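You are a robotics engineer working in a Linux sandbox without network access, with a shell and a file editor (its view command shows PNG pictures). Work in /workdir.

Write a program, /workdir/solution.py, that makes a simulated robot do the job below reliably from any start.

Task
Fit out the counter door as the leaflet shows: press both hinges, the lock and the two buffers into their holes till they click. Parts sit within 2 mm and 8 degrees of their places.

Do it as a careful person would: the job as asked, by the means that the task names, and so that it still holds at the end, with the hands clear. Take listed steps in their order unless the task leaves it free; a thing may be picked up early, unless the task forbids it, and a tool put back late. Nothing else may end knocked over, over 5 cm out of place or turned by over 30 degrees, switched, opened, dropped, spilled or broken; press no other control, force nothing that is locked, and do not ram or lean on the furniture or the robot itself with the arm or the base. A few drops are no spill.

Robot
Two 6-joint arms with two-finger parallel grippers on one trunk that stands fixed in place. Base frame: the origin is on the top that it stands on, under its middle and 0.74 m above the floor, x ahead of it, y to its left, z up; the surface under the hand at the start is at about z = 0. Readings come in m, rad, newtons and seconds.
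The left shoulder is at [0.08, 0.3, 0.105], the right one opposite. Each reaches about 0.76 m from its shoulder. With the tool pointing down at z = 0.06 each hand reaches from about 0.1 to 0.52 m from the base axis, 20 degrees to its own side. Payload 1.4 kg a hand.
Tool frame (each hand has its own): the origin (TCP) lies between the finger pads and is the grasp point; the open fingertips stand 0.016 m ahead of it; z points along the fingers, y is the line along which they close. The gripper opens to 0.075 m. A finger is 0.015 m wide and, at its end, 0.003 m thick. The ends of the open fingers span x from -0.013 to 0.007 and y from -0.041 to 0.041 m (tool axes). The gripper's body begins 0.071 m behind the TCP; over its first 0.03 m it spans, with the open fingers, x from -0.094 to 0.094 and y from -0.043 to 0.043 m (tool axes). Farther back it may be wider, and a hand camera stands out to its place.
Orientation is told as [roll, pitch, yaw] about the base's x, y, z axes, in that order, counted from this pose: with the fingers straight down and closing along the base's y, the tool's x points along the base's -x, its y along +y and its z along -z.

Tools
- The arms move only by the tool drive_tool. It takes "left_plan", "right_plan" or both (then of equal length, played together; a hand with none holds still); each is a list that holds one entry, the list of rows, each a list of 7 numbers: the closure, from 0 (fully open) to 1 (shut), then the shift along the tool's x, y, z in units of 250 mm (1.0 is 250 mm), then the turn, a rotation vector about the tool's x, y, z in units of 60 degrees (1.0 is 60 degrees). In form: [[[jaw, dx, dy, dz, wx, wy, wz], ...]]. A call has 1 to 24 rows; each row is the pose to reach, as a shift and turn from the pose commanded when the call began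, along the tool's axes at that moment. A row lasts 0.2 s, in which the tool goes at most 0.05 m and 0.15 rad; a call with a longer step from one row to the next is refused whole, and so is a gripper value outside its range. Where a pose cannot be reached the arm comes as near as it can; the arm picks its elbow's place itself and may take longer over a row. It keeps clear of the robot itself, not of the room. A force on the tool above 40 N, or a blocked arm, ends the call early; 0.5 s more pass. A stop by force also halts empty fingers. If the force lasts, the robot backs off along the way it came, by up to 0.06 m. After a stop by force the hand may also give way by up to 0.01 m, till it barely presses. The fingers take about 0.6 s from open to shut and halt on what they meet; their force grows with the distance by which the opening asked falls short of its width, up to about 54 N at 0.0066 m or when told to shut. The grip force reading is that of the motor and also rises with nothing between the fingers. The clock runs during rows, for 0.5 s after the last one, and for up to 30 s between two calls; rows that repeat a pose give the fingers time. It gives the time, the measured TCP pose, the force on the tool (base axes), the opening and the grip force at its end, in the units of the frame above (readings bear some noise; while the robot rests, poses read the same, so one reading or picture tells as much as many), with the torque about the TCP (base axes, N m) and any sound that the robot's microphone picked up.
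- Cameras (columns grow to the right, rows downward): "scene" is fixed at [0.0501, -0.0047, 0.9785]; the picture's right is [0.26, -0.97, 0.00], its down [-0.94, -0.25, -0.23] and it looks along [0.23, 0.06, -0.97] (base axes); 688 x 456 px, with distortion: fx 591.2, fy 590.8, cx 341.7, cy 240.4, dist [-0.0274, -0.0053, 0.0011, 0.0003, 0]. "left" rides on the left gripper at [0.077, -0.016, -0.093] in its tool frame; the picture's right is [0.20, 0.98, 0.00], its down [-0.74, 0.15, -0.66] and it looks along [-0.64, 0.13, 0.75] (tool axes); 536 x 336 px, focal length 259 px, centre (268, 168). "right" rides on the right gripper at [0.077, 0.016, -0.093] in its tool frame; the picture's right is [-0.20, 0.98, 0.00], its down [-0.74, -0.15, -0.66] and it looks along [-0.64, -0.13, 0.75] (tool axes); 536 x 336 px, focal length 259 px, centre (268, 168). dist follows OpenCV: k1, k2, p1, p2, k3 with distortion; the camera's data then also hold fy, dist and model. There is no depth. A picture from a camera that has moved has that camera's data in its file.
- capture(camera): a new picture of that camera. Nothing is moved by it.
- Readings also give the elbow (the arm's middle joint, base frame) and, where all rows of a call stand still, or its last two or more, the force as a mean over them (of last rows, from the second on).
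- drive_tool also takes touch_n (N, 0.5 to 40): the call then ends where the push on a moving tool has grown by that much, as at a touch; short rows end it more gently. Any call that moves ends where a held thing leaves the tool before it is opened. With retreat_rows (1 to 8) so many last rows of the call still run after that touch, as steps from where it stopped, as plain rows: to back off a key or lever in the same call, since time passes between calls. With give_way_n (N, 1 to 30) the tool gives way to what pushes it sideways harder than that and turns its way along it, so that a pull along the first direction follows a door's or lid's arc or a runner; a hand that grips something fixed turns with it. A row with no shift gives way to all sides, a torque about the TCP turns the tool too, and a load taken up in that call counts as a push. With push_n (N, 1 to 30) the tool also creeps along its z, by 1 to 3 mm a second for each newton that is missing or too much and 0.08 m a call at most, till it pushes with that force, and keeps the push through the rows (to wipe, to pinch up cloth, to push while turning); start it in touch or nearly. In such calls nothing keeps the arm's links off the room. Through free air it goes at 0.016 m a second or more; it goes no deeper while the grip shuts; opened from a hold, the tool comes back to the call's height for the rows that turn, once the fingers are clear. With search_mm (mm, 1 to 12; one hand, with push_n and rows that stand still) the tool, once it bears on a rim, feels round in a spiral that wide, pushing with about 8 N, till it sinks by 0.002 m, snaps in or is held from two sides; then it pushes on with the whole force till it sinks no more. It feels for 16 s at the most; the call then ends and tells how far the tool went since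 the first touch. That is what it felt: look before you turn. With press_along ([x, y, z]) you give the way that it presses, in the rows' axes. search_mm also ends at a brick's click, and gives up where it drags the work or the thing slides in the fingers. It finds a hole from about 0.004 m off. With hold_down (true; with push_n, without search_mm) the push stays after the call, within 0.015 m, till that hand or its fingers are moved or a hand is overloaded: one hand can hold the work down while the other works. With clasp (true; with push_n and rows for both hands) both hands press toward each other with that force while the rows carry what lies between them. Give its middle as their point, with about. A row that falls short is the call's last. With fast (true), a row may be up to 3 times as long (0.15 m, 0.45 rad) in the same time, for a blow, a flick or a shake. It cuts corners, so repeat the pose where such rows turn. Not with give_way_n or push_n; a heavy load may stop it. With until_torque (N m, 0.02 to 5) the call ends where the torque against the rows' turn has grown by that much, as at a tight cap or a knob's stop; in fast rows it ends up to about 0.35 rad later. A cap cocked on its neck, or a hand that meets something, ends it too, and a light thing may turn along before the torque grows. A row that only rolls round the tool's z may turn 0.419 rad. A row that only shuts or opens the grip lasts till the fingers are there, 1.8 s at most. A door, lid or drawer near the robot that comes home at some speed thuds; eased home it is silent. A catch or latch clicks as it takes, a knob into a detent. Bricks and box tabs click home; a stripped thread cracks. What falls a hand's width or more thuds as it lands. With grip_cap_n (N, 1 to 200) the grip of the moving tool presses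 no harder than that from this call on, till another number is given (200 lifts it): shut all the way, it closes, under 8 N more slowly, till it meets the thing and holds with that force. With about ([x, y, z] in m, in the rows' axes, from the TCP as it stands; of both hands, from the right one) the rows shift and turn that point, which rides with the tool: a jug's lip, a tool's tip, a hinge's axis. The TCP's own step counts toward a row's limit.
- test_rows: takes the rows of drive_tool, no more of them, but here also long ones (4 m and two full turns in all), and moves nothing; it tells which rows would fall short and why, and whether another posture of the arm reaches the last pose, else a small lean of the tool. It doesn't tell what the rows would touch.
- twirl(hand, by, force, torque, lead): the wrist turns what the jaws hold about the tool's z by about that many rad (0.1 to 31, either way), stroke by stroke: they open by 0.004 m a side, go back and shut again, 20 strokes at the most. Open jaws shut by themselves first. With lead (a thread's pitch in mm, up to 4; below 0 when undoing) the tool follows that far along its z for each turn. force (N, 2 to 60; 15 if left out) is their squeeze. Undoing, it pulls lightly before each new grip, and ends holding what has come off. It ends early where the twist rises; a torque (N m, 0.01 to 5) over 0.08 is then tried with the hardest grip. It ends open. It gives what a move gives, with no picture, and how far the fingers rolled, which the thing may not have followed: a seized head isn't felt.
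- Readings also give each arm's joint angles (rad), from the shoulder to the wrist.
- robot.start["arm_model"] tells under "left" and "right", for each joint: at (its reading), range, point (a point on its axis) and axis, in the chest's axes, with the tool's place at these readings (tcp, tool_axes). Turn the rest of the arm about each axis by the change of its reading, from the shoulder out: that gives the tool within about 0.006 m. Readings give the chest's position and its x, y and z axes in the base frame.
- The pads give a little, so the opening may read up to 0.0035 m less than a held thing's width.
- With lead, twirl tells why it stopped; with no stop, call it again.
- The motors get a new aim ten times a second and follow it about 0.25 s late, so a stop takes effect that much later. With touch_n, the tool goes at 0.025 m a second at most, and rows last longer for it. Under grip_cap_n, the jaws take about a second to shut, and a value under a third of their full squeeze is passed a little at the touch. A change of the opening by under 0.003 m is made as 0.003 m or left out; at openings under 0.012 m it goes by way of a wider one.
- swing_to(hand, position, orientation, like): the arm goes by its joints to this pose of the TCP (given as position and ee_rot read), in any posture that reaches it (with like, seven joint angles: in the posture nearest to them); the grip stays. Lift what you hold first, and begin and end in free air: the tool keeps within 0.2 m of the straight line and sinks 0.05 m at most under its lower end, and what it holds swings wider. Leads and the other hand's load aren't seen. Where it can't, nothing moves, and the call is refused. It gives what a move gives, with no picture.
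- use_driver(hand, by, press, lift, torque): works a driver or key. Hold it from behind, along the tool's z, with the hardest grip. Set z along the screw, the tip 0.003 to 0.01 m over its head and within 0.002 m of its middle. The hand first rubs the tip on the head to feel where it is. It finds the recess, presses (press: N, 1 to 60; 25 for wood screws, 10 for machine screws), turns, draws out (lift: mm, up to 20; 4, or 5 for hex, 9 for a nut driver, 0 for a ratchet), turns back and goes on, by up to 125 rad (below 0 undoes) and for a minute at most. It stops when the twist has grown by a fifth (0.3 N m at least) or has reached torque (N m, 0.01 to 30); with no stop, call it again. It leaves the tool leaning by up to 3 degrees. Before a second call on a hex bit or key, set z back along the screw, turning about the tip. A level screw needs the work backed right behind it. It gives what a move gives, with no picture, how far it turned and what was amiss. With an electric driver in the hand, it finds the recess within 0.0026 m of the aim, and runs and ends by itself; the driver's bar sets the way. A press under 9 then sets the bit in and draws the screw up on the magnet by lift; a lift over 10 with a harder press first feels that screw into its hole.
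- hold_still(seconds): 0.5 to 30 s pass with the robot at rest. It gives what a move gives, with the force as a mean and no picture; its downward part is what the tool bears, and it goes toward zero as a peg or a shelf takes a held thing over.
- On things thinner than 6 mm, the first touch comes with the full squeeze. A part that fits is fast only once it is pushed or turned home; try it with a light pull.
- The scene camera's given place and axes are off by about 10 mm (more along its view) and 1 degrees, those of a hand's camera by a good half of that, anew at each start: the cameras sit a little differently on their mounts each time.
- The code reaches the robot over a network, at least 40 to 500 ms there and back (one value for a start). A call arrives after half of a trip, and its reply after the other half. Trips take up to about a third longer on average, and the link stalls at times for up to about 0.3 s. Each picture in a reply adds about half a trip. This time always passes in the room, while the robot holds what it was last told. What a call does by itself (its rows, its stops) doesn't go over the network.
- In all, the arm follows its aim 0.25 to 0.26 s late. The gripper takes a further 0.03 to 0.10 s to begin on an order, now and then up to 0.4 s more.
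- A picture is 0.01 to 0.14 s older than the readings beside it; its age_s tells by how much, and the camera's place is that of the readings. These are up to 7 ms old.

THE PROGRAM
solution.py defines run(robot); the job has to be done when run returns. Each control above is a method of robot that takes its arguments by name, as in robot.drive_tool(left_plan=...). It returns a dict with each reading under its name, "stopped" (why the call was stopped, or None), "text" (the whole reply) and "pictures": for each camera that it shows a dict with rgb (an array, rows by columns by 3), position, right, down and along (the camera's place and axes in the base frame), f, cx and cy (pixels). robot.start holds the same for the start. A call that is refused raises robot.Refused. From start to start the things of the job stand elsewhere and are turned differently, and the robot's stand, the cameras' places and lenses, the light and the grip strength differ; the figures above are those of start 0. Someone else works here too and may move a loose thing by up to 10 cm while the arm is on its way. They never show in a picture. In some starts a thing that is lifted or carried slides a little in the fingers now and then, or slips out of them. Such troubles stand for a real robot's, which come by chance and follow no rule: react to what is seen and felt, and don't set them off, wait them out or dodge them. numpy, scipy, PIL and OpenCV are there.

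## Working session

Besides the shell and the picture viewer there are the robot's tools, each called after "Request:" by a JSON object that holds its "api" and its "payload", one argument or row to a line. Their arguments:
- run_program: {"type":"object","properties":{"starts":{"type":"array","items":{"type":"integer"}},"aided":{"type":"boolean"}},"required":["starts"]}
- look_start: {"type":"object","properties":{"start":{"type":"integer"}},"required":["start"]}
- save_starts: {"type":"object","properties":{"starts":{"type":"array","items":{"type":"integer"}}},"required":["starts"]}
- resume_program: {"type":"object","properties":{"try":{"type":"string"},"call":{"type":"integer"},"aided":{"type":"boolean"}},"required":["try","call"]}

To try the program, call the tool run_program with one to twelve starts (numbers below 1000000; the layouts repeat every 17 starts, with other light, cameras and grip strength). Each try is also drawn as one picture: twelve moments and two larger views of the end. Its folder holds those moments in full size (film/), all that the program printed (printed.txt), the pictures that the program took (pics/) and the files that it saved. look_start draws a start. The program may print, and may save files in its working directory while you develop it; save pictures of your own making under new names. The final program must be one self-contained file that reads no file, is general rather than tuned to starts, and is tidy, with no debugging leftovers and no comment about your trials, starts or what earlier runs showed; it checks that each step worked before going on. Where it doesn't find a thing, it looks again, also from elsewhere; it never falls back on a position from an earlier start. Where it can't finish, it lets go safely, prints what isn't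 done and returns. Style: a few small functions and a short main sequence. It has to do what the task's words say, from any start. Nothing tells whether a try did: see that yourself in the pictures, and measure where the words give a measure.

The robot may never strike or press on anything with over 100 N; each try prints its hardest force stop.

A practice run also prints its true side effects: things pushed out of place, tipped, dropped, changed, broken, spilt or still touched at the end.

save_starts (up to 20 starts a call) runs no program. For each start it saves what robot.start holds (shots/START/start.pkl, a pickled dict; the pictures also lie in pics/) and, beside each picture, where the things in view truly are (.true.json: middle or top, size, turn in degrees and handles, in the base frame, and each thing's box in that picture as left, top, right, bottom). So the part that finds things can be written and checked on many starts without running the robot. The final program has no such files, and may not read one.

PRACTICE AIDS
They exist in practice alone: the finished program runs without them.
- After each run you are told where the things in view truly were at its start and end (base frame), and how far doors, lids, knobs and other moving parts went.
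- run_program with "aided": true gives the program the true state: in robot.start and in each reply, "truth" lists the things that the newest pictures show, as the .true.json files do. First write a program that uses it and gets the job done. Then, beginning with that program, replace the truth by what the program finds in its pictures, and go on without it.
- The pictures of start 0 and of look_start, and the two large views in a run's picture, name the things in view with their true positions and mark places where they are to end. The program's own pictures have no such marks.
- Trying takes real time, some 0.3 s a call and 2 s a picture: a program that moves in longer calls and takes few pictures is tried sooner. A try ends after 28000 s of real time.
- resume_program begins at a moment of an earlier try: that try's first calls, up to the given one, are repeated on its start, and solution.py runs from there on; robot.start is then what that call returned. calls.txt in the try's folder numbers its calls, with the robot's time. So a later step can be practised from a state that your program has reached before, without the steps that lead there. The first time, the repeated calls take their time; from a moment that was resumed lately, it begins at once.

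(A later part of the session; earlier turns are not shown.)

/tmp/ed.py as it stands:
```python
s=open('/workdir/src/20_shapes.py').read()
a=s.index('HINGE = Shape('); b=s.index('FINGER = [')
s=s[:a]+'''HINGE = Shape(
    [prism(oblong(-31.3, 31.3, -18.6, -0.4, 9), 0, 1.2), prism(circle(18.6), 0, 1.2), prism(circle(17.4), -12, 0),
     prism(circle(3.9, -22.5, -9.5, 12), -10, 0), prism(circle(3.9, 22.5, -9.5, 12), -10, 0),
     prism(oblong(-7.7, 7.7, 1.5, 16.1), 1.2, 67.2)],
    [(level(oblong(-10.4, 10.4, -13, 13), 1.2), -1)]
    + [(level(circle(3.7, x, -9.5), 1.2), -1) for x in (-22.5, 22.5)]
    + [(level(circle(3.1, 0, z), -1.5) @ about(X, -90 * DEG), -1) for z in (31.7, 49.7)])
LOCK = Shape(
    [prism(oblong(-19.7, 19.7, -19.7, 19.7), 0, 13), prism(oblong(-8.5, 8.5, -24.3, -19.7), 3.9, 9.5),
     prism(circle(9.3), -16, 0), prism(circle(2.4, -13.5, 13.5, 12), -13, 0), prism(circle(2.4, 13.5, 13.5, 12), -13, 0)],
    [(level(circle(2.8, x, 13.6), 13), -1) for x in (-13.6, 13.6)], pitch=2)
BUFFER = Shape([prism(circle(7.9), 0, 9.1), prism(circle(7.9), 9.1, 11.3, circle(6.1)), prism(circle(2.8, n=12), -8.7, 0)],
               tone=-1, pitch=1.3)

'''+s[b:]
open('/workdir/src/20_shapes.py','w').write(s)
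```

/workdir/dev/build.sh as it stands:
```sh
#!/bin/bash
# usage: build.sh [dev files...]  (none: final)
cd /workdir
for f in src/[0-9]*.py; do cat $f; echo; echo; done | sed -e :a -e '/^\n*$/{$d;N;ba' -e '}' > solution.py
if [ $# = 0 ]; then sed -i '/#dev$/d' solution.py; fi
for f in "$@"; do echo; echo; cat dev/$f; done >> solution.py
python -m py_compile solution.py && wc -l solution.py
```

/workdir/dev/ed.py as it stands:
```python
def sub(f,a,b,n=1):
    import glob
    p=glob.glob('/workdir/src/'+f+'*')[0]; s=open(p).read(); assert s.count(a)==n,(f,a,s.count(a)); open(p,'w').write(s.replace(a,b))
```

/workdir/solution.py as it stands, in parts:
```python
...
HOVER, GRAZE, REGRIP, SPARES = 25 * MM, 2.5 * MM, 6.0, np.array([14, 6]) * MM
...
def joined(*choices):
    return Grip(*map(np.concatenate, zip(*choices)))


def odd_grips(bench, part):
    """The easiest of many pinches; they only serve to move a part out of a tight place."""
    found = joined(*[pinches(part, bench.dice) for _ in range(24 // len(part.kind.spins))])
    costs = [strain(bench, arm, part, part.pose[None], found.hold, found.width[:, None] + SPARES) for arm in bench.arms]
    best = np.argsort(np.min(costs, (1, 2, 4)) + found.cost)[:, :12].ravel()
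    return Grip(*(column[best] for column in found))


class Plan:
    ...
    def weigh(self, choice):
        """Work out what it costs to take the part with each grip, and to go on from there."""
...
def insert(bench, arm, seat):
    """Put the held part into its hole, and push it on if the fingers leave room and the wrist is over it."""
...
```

```bash
cd /workdir; python - <<'E'
import sys; sys.path.insert(0,'dev')
from ed import sub
sub('70','''        if self.cost > 5 * REGRIP:
            self.weigh(joined(self.grips, odd_grips(bench, part)))
''','''        for too_dear in (5 * REGRIP, np.inf, np.inf):
            if self.cost >= too_dear:
                self.weigh(joined(self.grips, odd_grips(bench, part)))
''')
E
dev/build.sh; python dev/unused.py; sed -n 1,700p solution.py
```

```text
1824 solution.py
never loaded ['_']
long route 37
undefined set()
long lines [(387, 130)]
"""Fit out the counter door: press in both hinges, then the lock, then the two buffers.

The arms calibrate themselves on the door and the parts boards, find each part by fitting its
shape to the pictures, and plan a grip that suits both the part's rest and its hole.
"""
from collections import namedtuple
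from contextlib import suppress
from copy import copy
from functools import lru_cache
from itertools import permutations, product

import cv2
import numpy as np
from numpy.linalg import inv, norm
from scipy.optimize import least_squares
from scipy.sparse.csgraph import dijkstra
from scipy.spatial import ConvexHull
from scipy.spatial.transform import Rotation

MM, DEG = 0.001, np.pi / 180
X, Y, Z = np.eye(3)


# ---------------------------------------------------------------- poses and solids

def pose(turn=None, at=(0.0, 0.0, 0.0)):
    """A 4x4 pose, or a stack of them, from rotation matrices and places."""
    turn, at = np.eye(3) if turn is None else turn, np.asarray(at, float)
    out = np.zeros(np.broadcast_shapes(turn.shape[:-2], at.shape[:-1]) + (4, 4))
    out[..., :3, :3], out[..., :3, 3], out[..., 3, 3] = turn, at, 1
    return out


def about(axis, angle):
    """Rotation matrices about a unit axis."""
    k, a = np.cross(np.eye(3), axis), np.asarray(angle, float)[..., None, None]
    return np.eye(3) + np.sin(a) * k + (1 - np.cos(a)) * (k @ k)


def twist(x):
    """The pose given by a rotation vector followed by a shift."""
    return pose(Rotation.from_rotvec(x[..., :3]).as_matrix(), x[..., 3:])


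def untwist(T):
    return np.concatenate([Rotation.from_matrix(T[..., :3, :3]).as_rotvec(), T[..., :3, 3]], -1)


def raised(T, height):
    return pose(at=np.multiply.outer(height, Z)) @ T


def righted(T):
    return pose(about(Z, np.arctan2(T[1, 0], T[0, 0])), T[:3, 3])


def carry(T, points):
    """Points, given in the frame T (or a stack of frames), in the frame outside it."""
    return points @ np.swapaxes(T[..., :3, :3], -1, -2) + T[..., None, :3, 3]


def unit(v):
    return v / np.maximum(norm(v, axis=-1, keepdims=True), 1e-12)


def lattice(*axes):
    return np.stack(np.meshgrid(*axes, indexing="ij"), -1).reshape(-1, len(axes)).astype(float)


def span(reach, step):
    return np.arange(-round(reach / step), round(reach / step) + 1) * step


def hull(points):
    """A convex solid as rows (normal, offset), which are negative inside it."""
    return np.unique(ConvexHull(points).equations.round(7), axis=0)


def box(low, high):
    return np.c_[np.r_[np.eye(3), -np.eye(3)], np.r_[-np.array(high, float), low]]


def placed(T, solids, grow=0.0):
    back = inv(T)
    return [solid @ back - [0, 0, 0, grow] for solid in solids]


def beam(start, end, radius):
    along = unit(end - start)
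    side = unit(np.cross(along, Z + 0.01 * X))
    frame = pose(np.c_[side, np.cross(along, side), along], start)
    return placed(frame, [box([0, 0, 0], [0, 0, norm(end - start)])], radius)[0]


def stacked(solids):
    return np.concatenate(solids).astype("f4"), np.cumsum([0] + [len(s) for s in solids[:-1]])


def distance(solids, points):
    """How far, at least, each point lies outside all the solids."""
    planes, firsts = stacked(solids)
    flat, out = points.reshape(-1, 3).astype("f4"), []
    for chunk in np.array_split(flat, len(flat) // 8000 + 1):
        heights = planes[:, :3] @ chunk.T + planes[:, 3:]
        out.append(np.min([h.max(0) for h in np.split(heights, firsts[1:])], 0))
    return np.concatenate(out).reshape(points.shape[:-1])


def crosses(solids, starts, ends):
    """Which of the segments pass through a solid."""
    if not solids or not len(starts):
        return np.zeros(len(starts), bool)
    planes, firsts = stacked(solids)
    a = starts.astype("f4") @ planes[:, :3].T + planes[:, 3]
    slope = (ends - starts).astype("f4") @ planes[:, :3].T + np.float32(1e-12)
    t = -a / slope
    enter = np.maximum.reduceat(np.where(slope < 0, t, 0), firsts, axis=1)
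    leave = np.minimum.reduceat(np.where(slope < 0, 1, t), firsts, axis=1)
    return (np.maximum(enter, 0) < np.minimum(leave, 1)).any(1)




# ---------------------------------------------------------------- shapes (drawn in mm)

def circle(r, x=0.0, y=0.0, n=24):
    angles = (np.arange(n) + 0.5) * 2 * np.pi / n
    return np.c_[x + r * np.cos(angles), y + r * np.sin(angles)]


def oblong(x0, x1, y0, y1, r=0.0):
    """A rectangle's outline, its corners rounded by r."""
    corners = np.array([[x1 - r, y1 - r], [x0 + r, y1 - r], [x0 + r, y0 + r], [x1 - r, y0 + r]])
    return np.repeat(corners, 6, 0) + circle(r) if r else corners


def level(outline, z):
    return np.c_[outline, np.full(len(outline), z)] * MM


def prism(outline, z0, z1, top=None):
    return level(outline, z0), level(outline if top is None else top, z1)


def drum(r, z0, z1):
    return hull(np.vstack(prism(circle(r, n=12), z0, z1)))


def stations(loop, pitch):
    """Evenly spaced points round a loop, with the direction and the number of the side of each."""
    sides = np.roll(loop, -1, 0) - loop
    ends = np.cumsum(norm(sides, axis=1))
    count = max(8, round(ends[-1] / pitch))
    run = (np.arange(count) + 0.5) * ends[-1] / count
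    side = np.searchsorted(ends, run)
    way = unit(sides[side])
    return loop[side] + sides[side] - (ends[side] - run)[:, None] * way, way, side


def skin_points(pieces, extra=16):
    """The pieces' main corners, and more points in the widest gaps between them."""
    chosen = np.unique(np.vstack([loop[::len(loop) // 4] for piece in pieces for loop in piece]), axis=0)
    dense = np.vstack([stations(loop, 3 * MM)[0] for low, high in pieces for loop in np.linspace(low, high, 7)])
    for _ in range(extra):
        chosen = np.vstack([chosen, dense[norm(dense[:, None] - chosen, axis=2).min(1).argmax()]])
    return chosen


class Shape:
    """Convex pieces and flat marks on them, with samples of the edges that a camera sees.

    A tone says whether the thing or the mark is lighter (1) or darker (-1) than what is round it.
    """

    def __init__(self, pieces, marks=(), tone=0, pitch=2.5, edges=True):
        self.solids = [hull(np.vstack(piece)) for piece in pieces]
        self.cores = placed(np.eye(4), self.solids, -0.25 * MM)
        self.boxes = [box(np.vstack(piece).min(0), np.vstack(piece).max(0)) for piece in pieces]
        self.corners = np.vstack([np.vstack(piece) for piece in pieces])
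        self.centre = (self.corners.min(0) + self.corners.max(0)) / 2
        self.skin = skin_points(pieces)
        self.tone, self.rows = tone, []
        for low, high in pieces if edges else ():
            self.add_piece(low, high, pitch * MM)
        for loop, mark_tone in marks:
            at, way, _ = stations(loop, min(pitch * MM, np.ptp(loop, axis=0).max() / 4))
            up = unit(np.cross(loop, np.roll(loop, -1, 0)).sum(0))
            self.add(at + 0.05 * MM * up, way, up, up, np.cross(way, up), mark_tone, False)
        rows = np.vstack(self.rows or [np.zeros((1, 17))])
        rows = rows[distance(self.solids, rows[:, :3] + 0.2 * MM * rows[:, 9:12]) > 0.1 * MM]
        self.at, self.way, self.face_a, self.face_b, self.out = np.split(rows[:, :15], 5, 1)
        self.tones, self.outline_only = rows[:, 15], rows[:, 16] > 0

    def add(self, at, way, face_a, face_b, out, tone, outline_only):
        columns = [np.broadcast_to(v, at.shape) for v in (at, way, face_a, face_b, out)]
        self.rows.append(np.hstack(columns + [np.tile([tone, outline_only], (len(at), 1))]))

    def add_piece(self, low, high, pitch):
        faces = unit(np.cross(np.roll(low, -1, 0) - low, high - low))
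        for loop, lid in ((low, -Z), (high, Z)):
            at, way, side = stations(loop, pitch)
            self.add(at, way, lid, faces[side], lid + faces[side], self.tone, self.tone != 0)
        for a, b, face, before in zip(low, high, faces, np.roll(faces, 1, 0)):
            count = int(norm(b - a) / pitch + 0.3)
            at = a + (b - a) * (np.arange(count)[:, None] + 0.5) / max(count, 1)
            self.add(at, unit(b - a), face, before, face + before, self.tone, self.tone != 0 or len(low) > 8)

    def visible(self, eye):
        """The numbers of the edge samples that show from a point in the shape's own frame."""
        sight = eye - self.at
        a, b = (sight * self.face_a).sum(1) > 0, (sight * self.face_b).sum(1) > 0
        shown = np.flatnonzero(np.where(self.outline_only, a ^ b, a | b))
        at = self.at[shown]
        if self.tone:
            beyond = at + 0.5 * MM * unit(self.out[shown])
            return shown[~crosses(self.solids, 2 * beyond - eye, eye)]
        return shown[~crosses(self.cores, at, eye)]


def slab(outline, thickness, holes=()):
    marks = [(level(outline, 0), 1)] + [(level(circle(r, x, y), 0), -1) for x, y, r in holes]
    (x0, y0), (x1, y1) = outline.min(0), outline.max(0)
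    return Shape([prism(oblong(x0, x1, y0, y1), -thickness, 0)], marks, pitch=5, edges=False)


def finger_pieces(side, profile):
    """A finger from rows (z, rear x, front x, inner y, outer y), as it stands when shut."""
    loops = [level(oblong(x0, x1, *np.sort([side * y0, side * y1])), z)
             for z, x0, x1, y0, y1 in profile]
    return list(zip(loops, loops[1:]))


SLAB_TOP = 18 * MM
CUPS, LOCK_HOLE, BUFFER_HOLES = [(-95, 78), (95, 78)], (0, -74), [(-138, -82), (138, -82)]
DOOR = slab(oblong(-160, 160, -100, 100), 18,
            [(x, y, 17.6) for x, y in CUPS] + [(x + s, y - 9.5, 4.1) for x, y in CUPS for s in (-22.5, 22.5)]
            + [(*LOCK_HOLE, 9.6), (-13.5, -60.5, 2.7), (13.5, -60.5, 2.7)] + [(x, y, 3.1) for x, y in BUFFER_HOLES])
BOARD = slab(oblong(-62.5, 62.5, -90, 90, 6), 18)

# A part's origin is the point that comes to lie in the middle of its hole's mouth; z is up.
HINGE = Shape(
    [prism(oblong(-31.3, 31.3, -18.6, -0.4, 9), 0, 1.8), prism(circle(18.6), 0, 1.8), prism(circle(17.4), -12, 0),
     prism(circle(3.9, -22.5, -9.5, 12), -10, 0), prism(circle(3.9, 22.5, -9.5, 12), -10, 0),
     prism(oblong(-9, 9, 1.6, 16.2, 2), 1.8, 66.9)],
    [(level(oblong(-10.4, 10.4, -13, 13), 1.8), -1)]
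    + [(level(circle(3.7, x, -9.5), 1.8), -1) for x in (-22.5, 22.5)]
    + [(level(circle(3.1, 0, z), -1.6) @ about(X, -90 * DEG), -1) for z in (32, 50)])
LOCK = Shape(
    [prism(oblong(-19.7, 19.7, -19.7, 19.7), 0, 13), prism(oblong(-8.5, 8.5, -24.3, -19.7), 3.9, 9.5),
     prism(circle(9.3), -16, 0), prism(circle(2.4, -13.5, 13.5, 12), -13, 0), prism(circle(2.4, 13.5, 13.5, 12), -13, 0)],
    [(level(circle(2.8, x, 13.6), 13), -1) for x in (-13.6, 13.6)], pitch=2)
BUFFER = Shape([prism(circle(7.9), 0, 9.1), prism(circle(7.9), 9.1, 11.3, circle(6.1)), prism(circle(2.8, n=12), -8.7, 0)],
               tone=-1, pitch=1.3)

FINGER = [(-71, -94, 7, 4, 27), (-55, -94, 6.6, 3.1, 24), (-29.5, -62, 6.6, 1.8, 13.8),
          (-14.6, -43.5, 6.5, 0.9, 7.6), (-2.1, -28, 6.3, 0.2, 5.5), (13, -9.1, 6.3, 0, 3)]
FINGERS = {side: Shape(finger_pieces(side, FINGER), edges=False) for side in (-1, 1)}
PAD = hull(MM * np.array([[x, y, row[0]] for row in FINGER for x in row[1:3] for y in (-99, 99)]))


# ---------------------------------------------------------------- fitting shapes to pictures

Edges = namedtuple("Edges", "at pixel normal tone length")
Matches = namedtuple("Matches", "at pixel normal weight")
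Fit = namedtuple("Fit", "pose score count")
BINS, CHANCE = 16, 0.3


class View:
    """A picture, the pose of its camera, and the solids that stood in the way of it."""

    def __init__(self, picture, camera, blockers):
        self.rgb, self.camera, self.blockers = picture["rgb"], camera, blockers
        self.focal = np.array([picture["f"], picture.get("fy", picture["f"])])
        self.middle = np.array([picture["cx"], picture["cy"]]) - 0.5
        if "dist" in picture:
            lens = np.c_[np.r_[np.diag(self.focal), [[0, 0]]], np.r_[self.middle, 1]]
            self.rgb = cv2.undistort(self.rgb, lens, np.array(picture["dist"], float))
        self.size = np.array(self.rgb.shape[1::-1])

    @property
    def eye(self):
        return self.camera[:3, 3]

    def project(self, points, camera=None):
        camera = self.camera if camera is None else camera
        local = (points - camera[:3, 3]) @ camera[:3, :3]
        return local[..., :2] / np.maximum(local[..., 2:], 1e-3) * self.focal + self.middle

    def inside(self, pixels, border=0):
        return ((pixels >= border) & (pixels <= self.size - 1 - border)).all(-1)

    def sees(self, points, blockers=(), border=4):
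        return self.inside(self.project(points), border) & ~crosses(self.blockers + list(blockers), points, self.eye)

    def edges(self, shape, T, blockers=()):
        """The shape's visible edge samples, as they would lie in the picture."""
        eye = carry(inv(T), self.eye)[0]
        shown = shape.visible(eye)
        shown = shown[self.sees(carry(T, shape.at[shown]), blockers)]
        at = shape.at[shown]
        pixel, ahead, outside = (self.project(carry(T, at + 1e-4 * v))
                                 for v in (0, shape.way[shown], shape.out[shown]))
        normal = unit(ahead - pixel)[:, ::-1] * [1, -1]
        normal *= np.where(((outside - pixel) * normal).sum(1) < 0, -1, 1)[:, None]
        length = norm(np.cross(shape.way[shown], unit(at - eye)), axis=1).astype("f4")
        return Edges(at, pixel, normal, shape.tones[shown], length)

    @lru_cache(maxsize=16)
    def edge_maps(self, spread):
        """Per direction, how much each pixel is like an edge: first those that get darker, then any."""
        if spread:
            disc = cv2.getStructuringElement(cv2.MORPH_ELLIPSE, (2 * spread + 1,) * 2)
            return np.array([cv2.dilate(layer, disc) for layer in self.edge_maps(0)])
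        image = cv2.GaussianBlur(self.rgb.astype("f4"), (0, 0), 0.8)
        scale = 8 * (cv2.GaussianBlur(image.mean(2), (0, 0), 1.5)[..., None] + 25)
        gx, gy = cv2.Sobel(image, -1, 1, 0) / scale, cv2.Sobel(image, -1, 0, 1) / scale
        xx, xy, yy, dx, dy = (g @ np.full(3, 1 / 3, "f4") for g in (gx * gx, gx * gy, gy * gy, gx, gy))
        darker, lighter, either = [], [], []
        for c, s in zip(*(f(np.arange(BINS // 2, dtype="f4") * 2 * np.pi / BINS) for f in (np.cos, np.sin))):
            power = np.maximum(c * c * xx + 2 * c * s * xy + s * s * yy, 0)
            like = (255 * power / (power + 0.04 ** 2) * (power / (xx + yy + 1e-9)) ** 3).astype("u1")
            falls = c * dx + s * dy < 0
            darker.append(like * falls), lighter.append(like * ~falls), either.append(like)
        return np.array(darker + lighter + either)

    def likeness(self, edges, T, shifts, spread):
        """The summed edge likeness of the samples, for each of some shifts of their shape."""
        turn = np.arctan2(edges.normal[:, 1], edges.normal[:, 0]) + np.pi * (edges.tone < 0)
        way = np.rint(turn * BINS / (2 * np.pi)).astype(int) % BINS
< truncated lines 336-404 >
... shape.centre)[0]) if frame is None else frame
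    spreads = np.r_[doubt, np.full(2 * len(views), 2.5 if len(views) > 1 else 1e-3)]
    T, middles, views = start, np.reshape([view.middle for view in views], (-1, 2)), [copy(view) for view in views]
    shifts = np.zeros_like(middles)
    for reach in reaches:
        seen = [(k, view.edges(shape, T, blockers)) for k, view in enumerate(views)]
        seen = [(k, views[k].match(edges, reach)) for k, edges in seen if len(edges.at)]
        for _ in range(3):
            strayed = np.r_[untwist(inv(frame) @ T @ inv(start) @ frame), shifts.ravel()]
            rows = [np.c_[np.eye(len(spreads)), strayed] / spreads[:, None]]
            for k, matches in seen:
                own = pull(views[k], matches, T, frame, reach)
                rows.append(np.c_[own[:, :6], np.kron(np.eye(len(views))[k], own[:, 6:8]), own[:, 8]])
            rows = np.vstack(rows)
            step = np.linalg.lstsq(rows[:, :-1], -rows[:, -1], rcond=None)[0]
            T, shifts = frame @ twist(step[:6]) @ inv(frame) @ T, shifts + step[6:].reshape(-1, 2)
            for view, middle in zip(views, middles + shifts):
                view.middle = middle
    return Fit(T, *agreement(views, shape, T, blockers))


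def merit(fit):
    """How many more of a fit's edge samples the pictures show than they would by chance."""
    return (fit.score - CHANCE) * fit.count


def fits_near(views, shape, families, shifts, doubt, blockers, spread=1, frame=None):
    """The likeliest few fits near each of some families of poses, at any of the shifts."""
    reaches = (*range(2 * spread + 1, 2, -2), 2, 1.5, 1.5)
    return [refine(views, shape, T, doubt, blockers, frame, reaches)
            for poses in families for T in sweep(views, shape, poses, shifts, blockers, spread)]


def best_fit(views, shape, poses, shifts, doubt, blockers, spread=1, frame=None):
    return max(fits_near(views, shape, [poses], shifts, doubt, blockers, spread, frame), key=merit)


def spread_of(turn, shift):
    return np.r_[np.broadcast_to(turn, 3) * DEG, np.broadcast_to(shift, 3) * MM]




# ---------------------------------------------------------------- one arm

UPPER, FORE, WRIST, BEND = 0.264, 0.2522, 0.074, 0.2402
WRIST_IN_TOOL = np.array([-0.044, 0.0, -0.166])
LOW = np.array([-2.4, -1.53, 0.035, -1.535, -1.535, -2.059])
HIGH = np.array([2.4, 2.05, 3.05, 1.535, 1.535, 2.059])
DOWN = np.diag([-1.0, 1.0, -1.0])
OPEN = 75 * MM
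DROOP = np.array([0, 0.2, 0.1, 0.12, 0, 0]) * DEG
STIFFNESS = np.array([80, 80, 80, 13, 13, 13])
SHAKES = np.outer((-1) ** np.arange(10), [1, 1, -1, 1, -1, 1])
PALM = box([-0.094, -0.05, -0.101], [0.02, 0.05, -0.068])
FOOT = [drum(42, -105, -55), drum(64, -55, 25)]
LINK_MIX = np.array([[0, 1 - k, k, 0] for k in (0, 0.25, 0.5, 0.75, 1)] + [[0, 0, 0.5, 0.5], [0, 0, 0, 1]])
HAND_BALLS = MM * np.array(
    [[-44, 0, z, 36] for z in (-105, -135)] + [[x, y, -85, 18] for x in (-80, -44, -8) for y in (-35, 0, 35)]
    + [[x, 0, -108, 14] for x in (10, 35, 60)] + [[85, y, -109, 16] for y in (-24, 0, 24)])


def leans(q):
    """How far the upper arm, the forearm and the wrist lean from the upright."""
    return np.cumsum(q[..., 1:4], -1) - [0, BEND, 0]


def skeleton(q):
    """The places of the shoulder, elbow and wrist joints and the tool's pose, seen from the arm's foot."""
    yaw, lean = about(Z, q[..., 0]), leans(q)
    links = np.stack([np.sin(lean), 0 * lean, np.cos(lean)], -1) * [[UPPER], [FORE], [WRIST]]
    joints = (np.cumsum(np.insert(links, 0, 0, -2), -2) + 0.02 * X) @ np.swapaxes(yaw, -1, -2)
    turn = yaw @ about(Y, lean[..., 2]) @ about(X, q[..., 4]) @ about(Z, q[..., 5])
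    return joints, pose(turn, joints[..., 3, :] - turn @ WRIST_IN_TOOL)


def angles_for(T):
    """The joint angles for a tool pose seen from the arm's foot; nan where there are none."""
    x, y, z = np.moveaxis(T[..., :3, 3] + T[..., :3, :3] @ WRIST_IN_TOOL, -1, 0)
    yaw = np.arctan2(y, x)
    turn = about(Z, -yaw) @ T[..., :3, :3]
    lean = np.arctan2(turn[..., 0, 2], turn[..., 2, 2]) % (2 * np.pi)
    out, up = np.hypot(x, y) - 0.02 - WRIST * np.sin(lean), z - WRIST * np.cos(lean)
    with np.errstate(invalid="ignore"):
        bend = np.arccos((out ** 2 + up ** 2 - UPPER ** 2 - FORE ** 2) / (2 * UPPER * FORE))
    shoulder = np.arctan2(out, up) - np.arctan2(FORE * np.sin(bend), UPPER + FORE * np.cos(bend))
    return np.stack([yaw, shoulder, bend + BEND, lean - shoulder - bend - BEND,
                     -np.arcsin(np.clip(turn[..., 1, 2], -1, 1)), np.arctan2(turn[..., 1, 0], turn[..., 1, 1])], -1)


def slack(q):
    """How far the joints are from their limits, and the wrist from standing over the foot."""
    outward = np.sin(leans(q)) @ [UPPER, FORE, WRIST] - 0.015
    return np.nan_to_num(np.minimum(np.minimum(q - LOW, HIGH - q).min(-1), 3 * outward), nan=-1)


def gravity(q):
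    """Roughly the torque, in N m, that the arm's weight puts on each joint."""
    return (np.sin(leans(q)) * [9.0, 5.4, 1.7]) @ np.c_[np.zeros(3), np.tri(3), np.zeros((3, 2))]


def friction(q):
    """How far each joint's aim has to lead before the joint moves."""
    return ([0.5, 0.2, 0.25, 0.8, 1.05, 0.85] + np.abs(gravity(q)) * [0, 0.11, 0.12, 0.3, 0, 0]) * DEG


def finger_poses(tool, opening):
    return [(FINGERS[side], tool @ pose(at=np.multiply.outer(opening, side / 2 * Y))) for side in (-1, 1)]


def camera_pose(picture):
    axes = np.c_[picture["right"], picture["down"], picture["along"]]
    return pose(Rotation.from_matrix(axes).as_matrix(), picture["position"])


class Trouble(Exception):
    """A step did not work out."""


class Arm:
    """An arm's joints as read (q) and as commanded (aim), and the errors found in its model."""

    def __init__(self, robot, hand):
        self.robot, self.hand, self.side = robot, hand, 1 if hand == "left" else -1
        self.plain_foot = pose(at=[0.06, 0.3 * self.side, 0.105])
        self.parked, self.clicks = np.array([0.35 * self.side, -0.55, 1.25, 1.2, 0, 0]), 0
        self.read(robot.start)
        self.plain_mount = inv(self.plain(self.q)) @ camera_pose(robot.start["pictures"][hand])
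        self.aim, self.opening, self.load, self.tried = self.q, OPEN, None, []
        self.set_errors(np.zeros(25))

    def set_errors(self, errors):
        """Errors count in units of their usual spread: joint zeros, backlash, flex, foot, camera mount."""
        self.errors, self.zeros = errors, 2.5 * DEG * errors[:6]
        self.backlash = ([0.17, 0.2, 0.1, 0.1, 0.1, 0.1] + 0.07 * errors[6:12]) * DEG
        self.flex = (0.08 + 0.05 * errors[12]) * DEG
        self.foot = self.plain_foot @ twist(spread_of(1, [2, 4, 5]) * errors[13:19])
        self.mount = self.plain_mount @ twist(spread_of(0.6, [4, 4, 7]) * errors[19:])

    def offsets(self, q, lead=0.0):
        """How far the links truly are from the motors' angles."""
        weight = gravity(q)
        return self.zeros + self.flex * weight + self.backlash * np.tanh(5 * weight - 2 * lead / friction(q))

    def read(self, reply):
        turn = Rotation.from_euler("xyz", reply[self.hand + "_ee_rot"]).as_matrix() @ DOWN
        self.q = angles_for(inv(self.plain_foot) @ pose(turn, reply[self.hand + "_position"]))
        self.width, self.reply = reply[self.hand + "_width"], reply
        heard = str(reply.get("heard"))
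        self.clicks += heard.count("snap") + heard.count("click") - heard.count("pop")

    @property
    def gap(self):
        return max(self.opening, self.width) if self.load else self.opening

    @property
    def holds(self):
        return self.opening == 0 and self.width > 2 * MM

    def plain(self, q):
        return self.plain_foot @ skeleton(q)[1]

    def tool(self, q=None, aim=None):
        """The tool's true pose, now or at other readings."""
        q, aim = (self.q, self.aim) if q is None else (q, aim)
        return self.foot @ skeleton(q + self.offsets(q, aim - q))[1]

    def solve(self, T):
        links = angles_for(inv(self.foot) @ T)
        return links - self.offsets(links - self.offsets(links))

    def balls(self, q, opening, laden):
        """Centres and radii of balls that stand for the arm, its fingers and what they hold."""
        joints, tool = skeleton(q + self.offsets(q))
        tool = self.foot @ tool
        large = [carry(self.foot, LINK_MIX @ joints), carry(tool, HAND_BALLS[:, :3])]
        small = [carry(T, finger.skin) for finger, T in finger_poses(tool, opening)]
        small += [carry(tool @ self.load.in_hand, self.load.shape.skin)] if self.load and laden else []
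        radii = np.r_[np.full(len(LINK_MIX), 0.042), HAND_BALLS[:, 3], np.zeros(sum(s.shape[-2] for s in small))]
        return np.concatenate(large + small, -2), radii

    def own_room(self, q):
        """The gap between the hand and the arm's own upper link and foot, as the robot reckons it from its readings."""
        joints, tool = skeleton(q)
        hand, shoulder = carry(tool, HAND_BALLS[:, :3]), joints[..., :1, :]
        link = joints[..., 1:2, :] - shoulder
        nearest = shoulder + np.clip(((hand - shoulder) * link).sum(-1, keepdims=True) / UPPER ** 2, 0, 1) * link
        return (np.minimum(norm(hand - nearest, axis=-1) - 0.032, distance(FOOT, hand) - 2 * MM) - HAND_BALLS[:, 3]).min(-1)

    def link_solids(self, q):
        joints, tool = carry(self.foot, skeleton(q + self.zeros)[0]), self.tool(q, q)
        chain = np.vstack([joints[0] - 0.08 * Z, joints, carry(tool, HAND_BALLS[0, :3])])
        return [beam(a, b, 0.04) for a, b in zip(chain, chain[1:])] + placed(tool, [PALM])

    def finger_solids(self, grow):
        return [s for finger, T in finger_poses(self.tool(), self.width) for s in placed(T, finger.solids, grow)]

    def solids(self):
        stalk = beam(*carry(self.tool(), np.array([[0, 0, -0.105], [0.085, 0, -0.102]])), 0.025)
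        return self.link_solids(self.q) + self.finger_solids(5 * MM) + [stalk]

    def call(self, tool, **arguments):
        """Use one of the robot's tools; gives the reason if it fell short."""
        try:
            self.read(getattr(self.robot, tool)(**arguments))
        except self.robot.Refused:
            return "a move was refused"
        return self.reply["stopped"] or ("out of reach" in self.reply["text"] and "a pose was out of reach")

    def sync(self):
        """Make the commanded pose, which a stop of either arm resets, known again by commanding the present one."""
        self.aim = np.clip(self.q, LOW + 0.01, HIGH - 0.01)
        T = self.plain(self.aim)
        angles = Rotation.from_matrix(T[:3, :3] @ DOWN).as_euler("xyz")
        self.call("swing_to", hand=self.hand, position=T[:3, 3].tolist(), orientation=angles.tolist(),
                  like=list(self.reply[self.hand + "_joint angles"]))

    def play(self, aims, **options):
        """Drive through joint aims, a row for each; gives the reason if it fell short."""
        for first in range(0, len(aims), 24):
            chunk = np.clip(aims[first:first + 24], LOW, HIGH)
            moves = untwist(inv(self.plain(self.aim)) @ self.plain(chunk))
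            rows = [[1 - self.opening / OPEN, *(m[3:] / 0.25).tolist(), *(m[:3] / (60 * DEG)).tolist()] for m in moves]
            stopped = self.call("drive_tool", **{self.hand + "_plan": [rows]}, **options)
            self.aim = chunk[-1]
            if stopped:
                self.sync()
                return stopped
        return None

    def paced(self, corners, stride):
        """Joint aims from the present one through some corners, in steps that a row allows."""
        aims = [self.aim]
        for corner in corners:
            fine = self.plain(np.linspace(aims[-1], corner, 13))
            steps = untwist(inv(fine[:-1]) @ fine[1:])
            rows = 12 * max(norm(steps[:, :3], axis=1).max() / 0.14, norm(steps[:, 3:], axis=1).max() / stride)
            aims += list(np.linspace(aims[-1], corner, int(rows) + 2)[1:])
        return aims[1:]

    def follow(self, corners, stride=0.045, rest=3, **options):
        """Go through joint poses, each aim leading its joint by the friction that holds it back."""
        aims, stuck, lead = [], self.q, self.aim - self.q
        for q in corners:
            moves = np.abs(q - stuck) > 0.12 * DEG
            lead = np.where(moves, np.sign(q - stuck) * friction(q) - DROOP, lead)
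            stuck = np.where(moves, q, stuck)
            aims.append(stuck + lead)
        aims = self.paced(aims, stride)
        before = ([self.aim] + aims)[-2]
        aims[-1:] = [before + share * (aims[-1] - before) for share in [0.55, 0.85] + [1] * rest]
        return self.play(aims, **options)

    def slide(self, T, step=0.008, **options):
        """Move the tool straight to a pose."""
        start = self.tool()
        move = untwist(inv(start) @ T)
        count = int(max(norm(move[3:]) / step, norm(move[:3]) / 0.06)) + 1
        path = self.solve(start @ twist(np.linspace(move / count, move, count)))
        path = path[slack(path) > -0.03]
        return self.follow(path, **options) if len(path) else None

    def nearby(self, T):
        """The joint angles for a pose that is close at hand."""
        q = self.solve(T)
        if slack(q).min() < -0.03 or np.abs(q - self.q).max() > 0.6:
            raise Trouble("a pose was out of reach")
        return q

    def shake(self, aims, sizes):
        """Hold an aim, or go through twenty, while shaking the joints free of their friction."""
        aims = np.broadcast_to(aims, (20, 6))
        shaken = aims + np.repeat(SHAKES * np.reshape(sizes, (-1, 1)), 2, 0) * friction(self.q)
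        return self.play(self.paced(aims[:1], 0.045) + list(shaken) + [aims[-1]] * 2)

    def settle(self, T, within=MM):
        """Bring the tool exactly to a pose, shaking ever more gently."""
        q, bias = self.nearby(T), -DROOP
        for _ in range(3):
            miss = self.tool()[:3, 3] - T[:3, 3]
            there = norm(miss * [1, 1, 0.7]) < within and np.abs(self.q - q).max() < 0.5 * DEG
            if there or self.shake(q + bias, np.linspace(1.4, 0.45, 10)):
                break
            bias = np.clip(bias + 0.4 * (q - self.q), -0.6 * DEG, 0.6 * DEG)

    def sink(self, T):
        """Let the tool down to a pose or on to what is in the way; gives the height by which it stays above."""
        stopped = self.shake(np.linspace(self.q, self.nearby(T), 20) - DROOP, 1.35)
        if stopped:
            raise Trouble(stopped)
        return (self.tool() - T)[2, 3]

    def bear_down(self, force, sway=0.0):
        """Put a force straight down on the tool, by leading each joint by what its spring has to give."""
        heights = skeleton(self.q + 1e-4 * np.eye(7, 6))[1][:, 2, 3] / 1e-4
        stopped = self.shake(self.q - DROOP - force * (heights[:6] - heights[6]) / STIFFNESS + sway, 1.2)
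        return stopped

    def set_jaws(self, opening):
        self.opening = float(np.clip(opening, 0, OPEN))
        self.play([self.aim] * 4)
```

```bash
cd /workdir; sed -n 700,1125p solution.py
```

```text
# ---------------------------------------------------------------- the bench: what stands where, and how to get about

class Lost(Exception):
    """A thing is not to be found, so the whole bench has to be looked over again."""


class Thing:
    def __init__(self, name, shape, T):
        self.name, self.shape, self.pose = name, shape, T

    @property
    def centre(self):
        return carry(self.pose, self.shape.centre)[0]

    def boxes(self, grow=0.0):
        return placed(self.pose, self.shape.boxes, grow)

    def solids(self, grow=0.0):
        return placed(self.pose, self.shape.solids, grow)


TABLE = np.array([[0.0, 0, 1, 0]])
MAST = [drum(53, 0, 62), drum(43, 62, 112), beam(0.1 * Z, np.array([-0.2, 0, 0.6]), 0.032)]
EFFORT = np.array([1.0, 1.0, 0.8, 0.5, 0.4, 0.25])


class Bench:
    def __init__(self, robot):
        self.robot, self.arms = robot, [Arm(robot, "left"), Arm(robot, "right")]
        self.door, self.boards, self.leaflet, self.parts, self.views = None, [], [], [], []
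        self.headroom, self.dice = 0.1, np.random.default_rng(1)

    @property
    def slabs(self):
        return ([self.door] if self.door else []) + self.boards

    @property
    def clicked(self):
        """Whether a part has clicked home, and not popped out again, since the count began."""
        return sum(arm.clicks for arm in self.arms) > 0

    def kin(self, kind):
        return [part for part in self.parts if part.kind is kind]

    def other(self, arm):
        return self.arms[arm is self.arms[0]]

    def nearest_arm(self, point):
        return min(self.arms, key=lambda arm: norm(point - arm.foot[:3, 3]))

    def obstacles(self, *skipped):
        """Solids for all that stands on the bench; headroom covers what has not been found yet."""
        things = [thing for thing in self.slabs + self.parts if thing not in skipped]
        return [TABLE - [0, 0, 0, self.headroom]] + MAST + self.leaflet + [s for t in things for s in t.boxes()]

    def blockers(self, *skipped):
        things = [thing for thing in self.slabs + self.parts if thing not in skipped]
        return self.leaflet + [s for t in things for s in t.boxes(-0.5 * MM)]

    def ground(self, points):
        """The height of the table, the door or a board under some points."""
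        flat = points * [1, 1, 0] + SLAB_TOP / 2 * Z
        return SLAB_TOP * (distance([box for slab in self.slabs for box in slab.boxes()], flat) < 0)

    def clearings(self, part):
        """Free spots, on the door and on the table, on which a part can be put down."""
        door = carry(self.door.pose, lattice(np.array([0, -0.07, 0.07]), [0], [0]))
        table = lattice(np.arange(0.2, 0.45, 0.03), span(0.42, 0.03), [0])
        table = table[distance(self.obstacles(part)[1:], table + 0.01 * Z) > 0.03 + np.ptp(part.shape.corners) / 2]
        nearest = [table[norm(table - [0.32, y, 0], axis=1).argmin()] for y in (-0.15, 0.15) if len(table)]
        return np.array([*door, *nearest])

    def room(self, arm, q, solids, opening=None, laden=True):
        """The gap between the arm, at each of these joint angles, and the solids."""
        centres, radii = arm.balls(q, arm.gap if opening is None else opening, laden)
        feet = [solid for each in self.arms for solid in placed(each.plain_foot, FOOT)]
        return np.minimum((distance(solids + feet, centres) - radii).min(-1), arm.own_room(q))

    def route(self, arm, goal, margin):
        """Corners of a free way to the goal, or None; near its ends it may be as tight as they are."""
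        solids = self.obstacles(arm.load) + self.other(arm).solids()
        ends = np.array([arm.q, goal])
        tight = self.room(arm, ends, solids) - 2 * MM
        if tight[1] < -6 * MM:
            return None

        def free(q):
            away = norm((q[:, None] - ends) * EFFORT, axis=2)
            return (self.room(arm, q, solids) > np.minimum((tight + 0.05 * away).min(1), margin)) & (slack(q) > -0.03)

        def passable(a, b):
            return free(np.linspace(a, b, int(norm((b - a) * EFFORT) / 0.025) + 3)).all()

        if passable(*ends):
            return [goal]
        share = np.clip(self.dice.uniform(-0.3, 1.3, (500, 1)), 0, 1)
        nodes = ends[0] + share * (ends[1] - ends[0]) + self.dice.normal([0, -0.1, -0.1, 0, 0, 0], 0.5, (500, 6)) \
            * self.dice.uniform(0.1, 1, (500, 1))
        nodes = nodes[slack(nodes) > 0.02]
        nodes = np.vstack([ends, nodes[free(nodes)][:120]])
        cost, sound = norm((nodes[:, None] - nodes) * EFFORT, axis=2) ** 1.2 + 0.1, set()
        cost[0, 1] = cost[1, 0] = 0
        for _ in range(600):
            after, path = dijkstra(cost, indices=1, return_predecessors=True)[1], [0]
            if after[0] < 0:
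                break
            while path[-1] != 1:
                path.append(after[path[-1]])
            for a, b in zip(path, path[1:]):
                if (a, b) not in sound and not passable(nodes[a], nodes[b]):
                    cost[a, b] = cost[b, a] = 0
                    break
                sound.add((a, b))
            else:
                return list(nodes[path[1:]])
        return None

    def travel(self, arm, goal):
        arm.sync()
        for margin in (0.025, 0.015, 0.008):
            corners = self.route(arm, goal, margin)
            if corners:
                break
        else:
            raise Trouble(f"no free way for the {arm.hand} arm")
        way = np.vstack([arm.q] + corners)
        way = np.vstack([np.linspace(a, b, 3)[1:] for a, b in zip(way, way[1:])])
        stopped = arm.follow(way, stride=0.035 if arm.load else 0.045, rest=5)
        if stopped:
            raise Trouble(stopped)

    def park(self, arm):
        if np.abs(arm.q - arm.parked).max() > 0.1:
            self.travel(arm, arm.parked)

    def snap(self, arm):
        """A picture from a hand's camera."""
        picture = self.robot.capture(camera=arm.hand)["pictures"][arm.hand]
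        view = View(picture, arm.tool() @ arm.mount, arm.finger_solids(1.5 * MM))
        view.blockers += placed(arm.tool(), [PALM]) + arm.link_solids(arm.q)[:3] + self.other(arm).solids() + MAST
        view.arm, view.q, view.aim, view.width = arm, arm.q, arm.aim, arm.width
        return view

    def look_from(self, arm, q):
        with suppress(Trouble):
            self.park(self.other(arm))
            self.travel(arm, q)
        self.views.append(self.snap(arm))
        return self.views[-1]

    def overview(self):
        """A picture from the scene camera."""
        picture = self.robot.capture(camera="scene")["pictures"]["scene"]
        return View(picture, camera_pose(picture), [s for arm in self.arms for s in arm.solids()] + MAST)

    def glimpses(self, arm, q, points):
        """How well, from 0 to 1, the arm's camera would see each point from each joint pose."""
        tools = arm.tool(q, q)
        in_tool, eyes = carry(inv(tools), points), (tools @ arm.mount)[:, None, :3, 3]
        ahead = carry(inv(arm.mount), in_tool)
        seen = (np.abs(ahead[..., :2]) < ahead[..., 2:] * [0.98, 0.6]).all(-1)
        hand = [s for finger, T in finger_poses(np.eye(4), arm.opening) for s in placed(T, finger.solids, 2 * MM)]
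        seen[seen] = ~crosses(hand + [PALM], in_tool[seen], arm.mount[:3, 3]) & ~crosses(
            self.blockers() + MAST, *(np.broadcast_to(ends, in_tool.shape)[seen] for ends in (points, eyes)))
        return seen * unit(eyes - points)[..., 2] / (1 + (norm(eyes - points, axis=-1) / 0.42) ** 4)

    def scan(self, arm, points, count, near, far):
        """Take pictures that between them show the points best."""
        targets = points[self.dice.choice(len(points), 5)] * 0.6 + points.mean(0) * 0.4
        q = np.vstack([self.outlooks(arm, target, near, far, 50)[:40] for target in targets])
        if not len(q):
            return
        quality, need, chosen = self.glimpses(arm, q, points), np.ones(len(points)), []
        for _ in range(count):
            novelty = np.minimum(norm(q[:, None] - ([arm.q] + chosen), axis=2).min(1), 1)
            best = (quality @ need * novelty).argmax()
            chosen.append(q[best])
            need *= 1 - 0.7 * quality[best]
        for goal in in_order(chosen, arm.q):
            self.look_from(arm, goal)

    def outlooks(self, arm, target, near, far, lowest, skipped=None):
        """Joint angles from which the arm's camera sees a point, from at least some degrees above it."""
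        count = 1500
        heading, roll = self.dice.uniform(0, 2 * np.pi, (2, count))
        sight = about(Z, heading) @ about(Y, (180 - self.dice.uniform(0, 90 - lowest, count)) * DEG)
        eyes = target - sight[:, :, 2] * self.dice.uniform(near, far, (count, 1))
        q = arm.solve(pose(sight @ about(Z, roll) @ about(X, -0.28), eyes) @ inv(arm.mount))
        fit = (slack(q) > 0.06) & ~crosses(self.blockers(skipped) + MAST, eyes, target + 5 * MM * Z)
        q = q[fit][:300]
        return q[self.room(arm, q, self.obstacles() + self.other(arm).solids()) > 0.02] if len(q) else q


def varied(q, count, start, traits):
    """Some of the joint poses whose traits differ most."""
    chosen = [0][:len(q)]
    while len(chosen) < min(count, len(q)):
        chosen.append(norm(traits[:, None] - traits[chosen], axis=2).min(1).argmax())
    return in_order(q[chosen], start)


def in_order(goals, start):
    order, rest = [start], list(goals)
    while rest:
        order.append(rest.pop(int(norm((np.array(rest) - order[-1]) * EFFORT, axis=1).argmin())))
    return order[1:]


# ---------------------------------------------------------------- the survey: slabs, leaflet and the arms' own errors

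Sighting = namedtuple("Sighting", "view slab relative firmness")
FLAT = spread_of([0.01, 0.01, 10], [30, 30, 0.01])


def spun(T, angles):
    """The pose turned about the upright through its origin."""
    return pose(about(Z, angles) @ T[:3, :3], T[:3, 3])


def flat_shifts(reach, step):
    return lattice(span(reach, step), span(reach, step), [0])


def register(view, slab, reach, flips=(0,)):
    """Where a slab seems to lie in one view whose camera is only roughly known, and how well it fits."""
    turns = lattice(np.array(flips), span(9 * DEG, 3 * DEG)).sum(1)
    rough = sweep([view], slab.shape, spun(slab.pose, turns), flat_shifts(reach, 4 * MM), spread=4, keep=3)
    fits = [refine([view], slab.shape, T, spread_of(4, 20), reaches=(9, 6, 4, 3, 2, 1.5)) for T in rough]
    return max(fits, key=lambda fit: fit.score)


def sighting(view, slab, T):
    """A slab's fitted pose as seen from the camera, with how firmly the picture fixes each part of it."""
    rows = pull(view, view.match(view.edges(slab.shape, T), 1.5), T, T, 1.5)[:, :6]
    return Sighting(view, slab, inv(view.camera) @ T, np.linalg.qr(rows, mode="r") * np.sqrt(200 / (len(rows) + 60)))


def adjust(bench, sightings):
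    """Find the arms' errors and the slabs' places that best explain the sightings."""
    slabs, were = bench.slabs, np.array([slab.pose for slab in bench.slabs])
    groups = [(arm, [s for s in sightings if s.view.arm is arm]) for arm in bench.arms]
    groups = [(arm, *map(np.array, zip(*[(s.view.q, s.view.aim, s.relative, s.firmness, slabs.index(s.slab))
                                         for s in own]))) for arm, own in groups if own]

    def misses(x):
        out, places = [x], were @ twist(FLAT * np.pad(x[50:].reshape(-1, 3), ((0, 0), (2, 1))))
        for arm, errors in zip(bench.arms, x[:50].reshape(2, 25)):
            arm.set_errors(errors)
        for slab, T in zip(slabs, places):
            slab.pose = T
        for arm, q, aim, relative, firmness, which in groups:
            miss = (firmness @ untwist(inv(arm.tool(q, aim) @ arm.mount @ relative) @ places[which])[..., None])[..., 0]
            size = norm(miss, axis=1, keepdims=True) / 3 + 1e-9
            out.append((miss * np.sqrt(np.log1p(size ** 2)) / size).ravel())
        return np.concatenate(out)

    x = np.r_[np.ravel([arm.errors for arm in bench.arms]), np.zeros(3 * len(slabs))]
    misses(least_squares(misses, x, max_nfev=25).x)
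    for view in bench.views:
        view.camera = view.arm.tool(view.q, view.aim) @ view.arm.mount


# ---------------------------------------------------------------- finding things by their colours

CELL = 4 * MM
ROWS, COLUMNS = np.arange(-0.06, 0.76, CELL), span(0.6, CELL)
CELLS = lattice(ROWS, COLUMNS, [0])
TO_HUES = np.array([[1 / 3, 1, 1], [1 / 3, 0, -1], [1 / 3, -1, 0]])
HUES = {"table": [0, 0, 0], "door": [0.6, 0.32, 0.16], "board": [0.27, 0.74, 0.33], "paper": [0.55, 0.14, 0.08]}


def hues(view, points, blockers=()):
    """Brightness, red over blue and red over green at some points, as logarithms; nan where they don't show."""
    out, shown = np.full((len(points), 3), np.nan), np.flatnonzero(view.inside(view.project(points), 4))
    shown = shown[view.sees(points[shown], blockers)]
    column, row = np.rint(view.project(points[shown])).astype(int).T
    out[shown] = np.log(cv2.GaussianBlur(view.rgb, (0, 0), 1)[row, column] + 8.0) @ TO_HUES
    return out


def table_hue(colours):
    """The table has the coolest colours near the robot."""
    sample = colours[np.isfinite(colours[:, 0]) & (np.abs(CELLS[:, :2] - [0.3, 0]) < [0.3, 0.5]).all(1)]
    return np.median(sample[sample[:, 1] <= np.percentile(sample[:, 1], 20)], 0) if len(sample) > 300 else np.nan


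def material_maps(views):
    """For each material, how surely each cell of the bench shows it."""
    votes, count = np.zeros((len(CELLS), len(HUES))), np.full(len(CELLS), 0.3)
    for view in views:
        colours = hues(view, CELLS + 12 * MM * Z)
        colours -= table_hue(colours)
        seen = np.isfinite(colours[:, 0])
        like = np.exp(-(((colours[seen, None] - list(HUES.values())) / [0.35, 0.16, 0.1]) ** 2).sum(2))
        votes[seen] += like / (like.sum(1, keepdims=True) + 0.03)
        count[seen] += 1
    maps = (votes + 0.06) / count[:, None]
    return dict(zip(HUES, maps.T.reshape(len(HUES), len(ROWS), -1).astype("f4")))


def ramp(value, low, high):
    return np.clip((value - low) / (high - low), 0, 1)


def part_maps(bench, views):
    """For steel, brass and black rubber, how much the views agree that there is some just above each cell."""
    slabs = [box for slab in bench.slabs for box in slab.boxes()]
    points = CELLS + np.outer(bench.ground(CELLS) + 6 * MM, Z)
    votes, count = np.zeros((len(CELLS), 3)), np.full(len(CELLS), 0.25)
    for view in views:
        colours = hues(view, points, slabs + bench.leaflet)
        colours -= table_hue(colours)
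        seen = np.flatnonzero(np.isfinite(colours[:, 0]))
        (bright, warm, red), sight = colours[seen].T, points[seen] - view.eye
        on_wood = crosses(placed(np.eye(4), slabs, -3 * MM), points[seen], view.eye - sight / sight[:, 2:] * view.eye[2])
        steel = ramp(warm, 0.24, 0.12) * np.maximum(ramp(bright, 0.12, 0.35), on_wood * ramp(bright, -0.7, -0.3))
        weight = -unit(sight)[:, 2] / (1 + (norm(sight, axis=1) / 0.4) ** 4)
        votes[seen] += np.c_[steel, ramp(warm - 2.6 * red, 0.05, 0.25), ramp(bright, -0.35, -0.7)] * weight[:, None]
        count[seen] += weight
    return (votes / count[:, None]).T.reshape(3, len(ROWS), -1)


def find_oblongs(inside, around, size, rim, yaws, count):
    """Poses of the oblongs that the one map fills best while the other map fills a rim (x, front, back) round them."""
    half = np.array(size) / 2
    reach = span(norm(half) + max(rim), CELL)
    scores = []
    for yaw in yaws:
        x, y, _ = (lattice(reach, reach, [0]) @ about(Z, yaw)).T.reshape(3, len(reach), -1)
        core = (np.abs(x) < half[0]) & (np.abs(y) < half[1])
        ring = (np.abs(x) < half[0] + rim[0]) & (y > -half[1] - rim[1]) & (y < half[1] + rim[2]) & ~core
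        filled, rimmed = (cv2.filter2D(image, -1, mask / mask.sum(), borderType=cv2.BORDER_CONSTANT)
                          for image, mask in ((inside, core), (around, ring)))
        scores.append((filled * rimmed).ravel())
    best, turn, found = np.max(scores, 0), np.argmax(scores, 0), []
    for _ in range(count):
        cell = best.argmax()
        found.append((best[cell], pose(about(Z, yaws[turn[cell]]), CELLS[cell])))
        best = best * (norm(CELLS - CELLS[cell], axis=1) > min(size))
    return found


def leaflet_solid(foot, margin):
    """The leaflet on its stand, from the middle of its lower edge."""
    side = ((-0.003, 0), (0.15, 0.265), (0.195, 0.265), (0.195, 0))
    return placed(foot, [hull(np.array([[x, y, z] for x in (-0.21, 0.21) for y, z in side]))], margin)


def find_leaflet(maps):
    score, T = find_oblongs(maps["paper"], maps["table"], (0.43, 0.04), (0.03, 0.02, 0),
                            span(80 * DEG, 2 * DEG) - 90 * DEG, 1)[0]
    return score, T @ pose(at=-0.02 * Y)


def workspace(arm):
    return lattice(np.arange(0.1, 0.5, 0.04), arm.side * np.arange(-0.08, 0.4, 0.04), [0.02])


def round_about(T, reach_x, reach_y):
    return carry(T, lattice(span(reach_x, reach_x / 5), span(reach_y, reach_y / 6), [0])) * [1, 1, 0] + 0.02 * Z


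def find_door(bench):
    """Find the door by its colour, then fit it in views from all round, which calibrates the arms."""
    scene = bench.overview()
    for _ in range(3):
        for arm in bench.arms:
            bench.scan(arm, workspace(arm), 3, 0.3, 0.42)
        wood = material_maps([scene] + bench.views)["door"]
        score, T = find_oblongs(wood, 1 - wood, (0.32, 0.2), (0.02,) * 3, np.arange(0, 180, 4) * DEG, 1)[0]
        if score < 0.35:
            continue
        bench.door = door = Thing("door", DOOR, raised(T, SLAB_TOP))
        views = []
        for arm in bench.arms[::-1]:
            bench.park(bench.other(arm))
            q = bench.outlooks(arm, door.pose[:3, 3], 0.22, 0.36, 45)
            views += [bench.look_from(arm, goal) for goal in varied(q, 6, arm.q, q * [1, 1, 1, 1, 1, 0.5])]
        fits = [(view, *register(view, door, 0.05, (0, np.pi))) for view in views]
        if sum(score * (T[:3, 0] @ door.pose[:3, 0]) for _, T, score, _ in fits) < 0:
            door.pose = spun(door.pose, np.pi)
        seen = [sighting(view, door, T) for view, T, score, _ in fits if score > 0.5 and T[:3, 0] @ door.pose[:3, 0] > 0]
        if all(sum(s.view.arm is arm for s in seen) >= 3 for arm in bench.arms):
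            return adjust(bench, seen)
    raise Lost("the door was not found")


def find_boards(bench):
    """Find the leaflet and the parts boards, and look all round the boards."""
    maps = material_maps(bench.views)
    score, foot = find_leaflet(maps)
    if score > 0.35:
        bench.leaflet = leaflet_solid(foot, 0.012)
    rough = find_oblongs(maps["board"] ** 2, np.sqrt(maps["table"] + maps["door"]), (0.125, 0.18), (0.025,) * 3,
                         np.arange(0, 180, 5) * DEG, 2)
    bench.boards = [Thing("board", BOARD, raised(T, SLAB_TOP)) for _, T in rough]
    for board in bench.boards:
        bench.scan(bench.nearest_arm(board.centre), round_about(board.pose, 0.13, 0.16), 4, 0.22, 0.33)
        board.pose = best_fit(bench.views, BOARD, spun(board.pose, span(12 * DEG, 3 * DEG)),
                              flat_shifts(0.036, 3 * MM), FLAT, (), 4).pose
    recalibrate(bench)
    bench.boards = [board for board in bench.boards if agreement(bench.views, BOARD, board.pose, play=2)[0] > 0.4]


def recalibrate(bench):
    for reaches in ((10, 6, 4, 2, 1.5), (4, 2, 1.5)):
        fits = [(view, slab, refine([view], slab.shape, slab.pose, spread_of(2, 8), reaches=reaches))
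                for view, slab in product(bench.views, bench.slabs)]
        adjust(bench, [sighting(view, slab, fit.pose) for view, slab, fit in fits if fit.score > 0.5 and fit.count > 40])


def survey(bench):
    """Look the bench over from scratch; only the parts that are home in the door stay known."""
    bench.views, bench.boards, bench.headroom = [], [], KINDS[0].headroom
    bench.parts = [part for part in bench.parts if part.home]
    for arm in bench.arms:
        arm.sync()
        arm.follow([np.r_[arm.q[0], -0.45, 1.15, 1.35, 0, 0]])
    bench.leaflet = [solid for bearing in span(60 * DEG, 20 * DEG)
                     for solid in leaflet_solid(pose(about(Z, bearing - 90 * DEG)) @ pose(at=0.39 * Y), 0)]
    for arm in bench.arms:
        bench.park(arm)
    find_door(bench)
    find_boards(bench)
```

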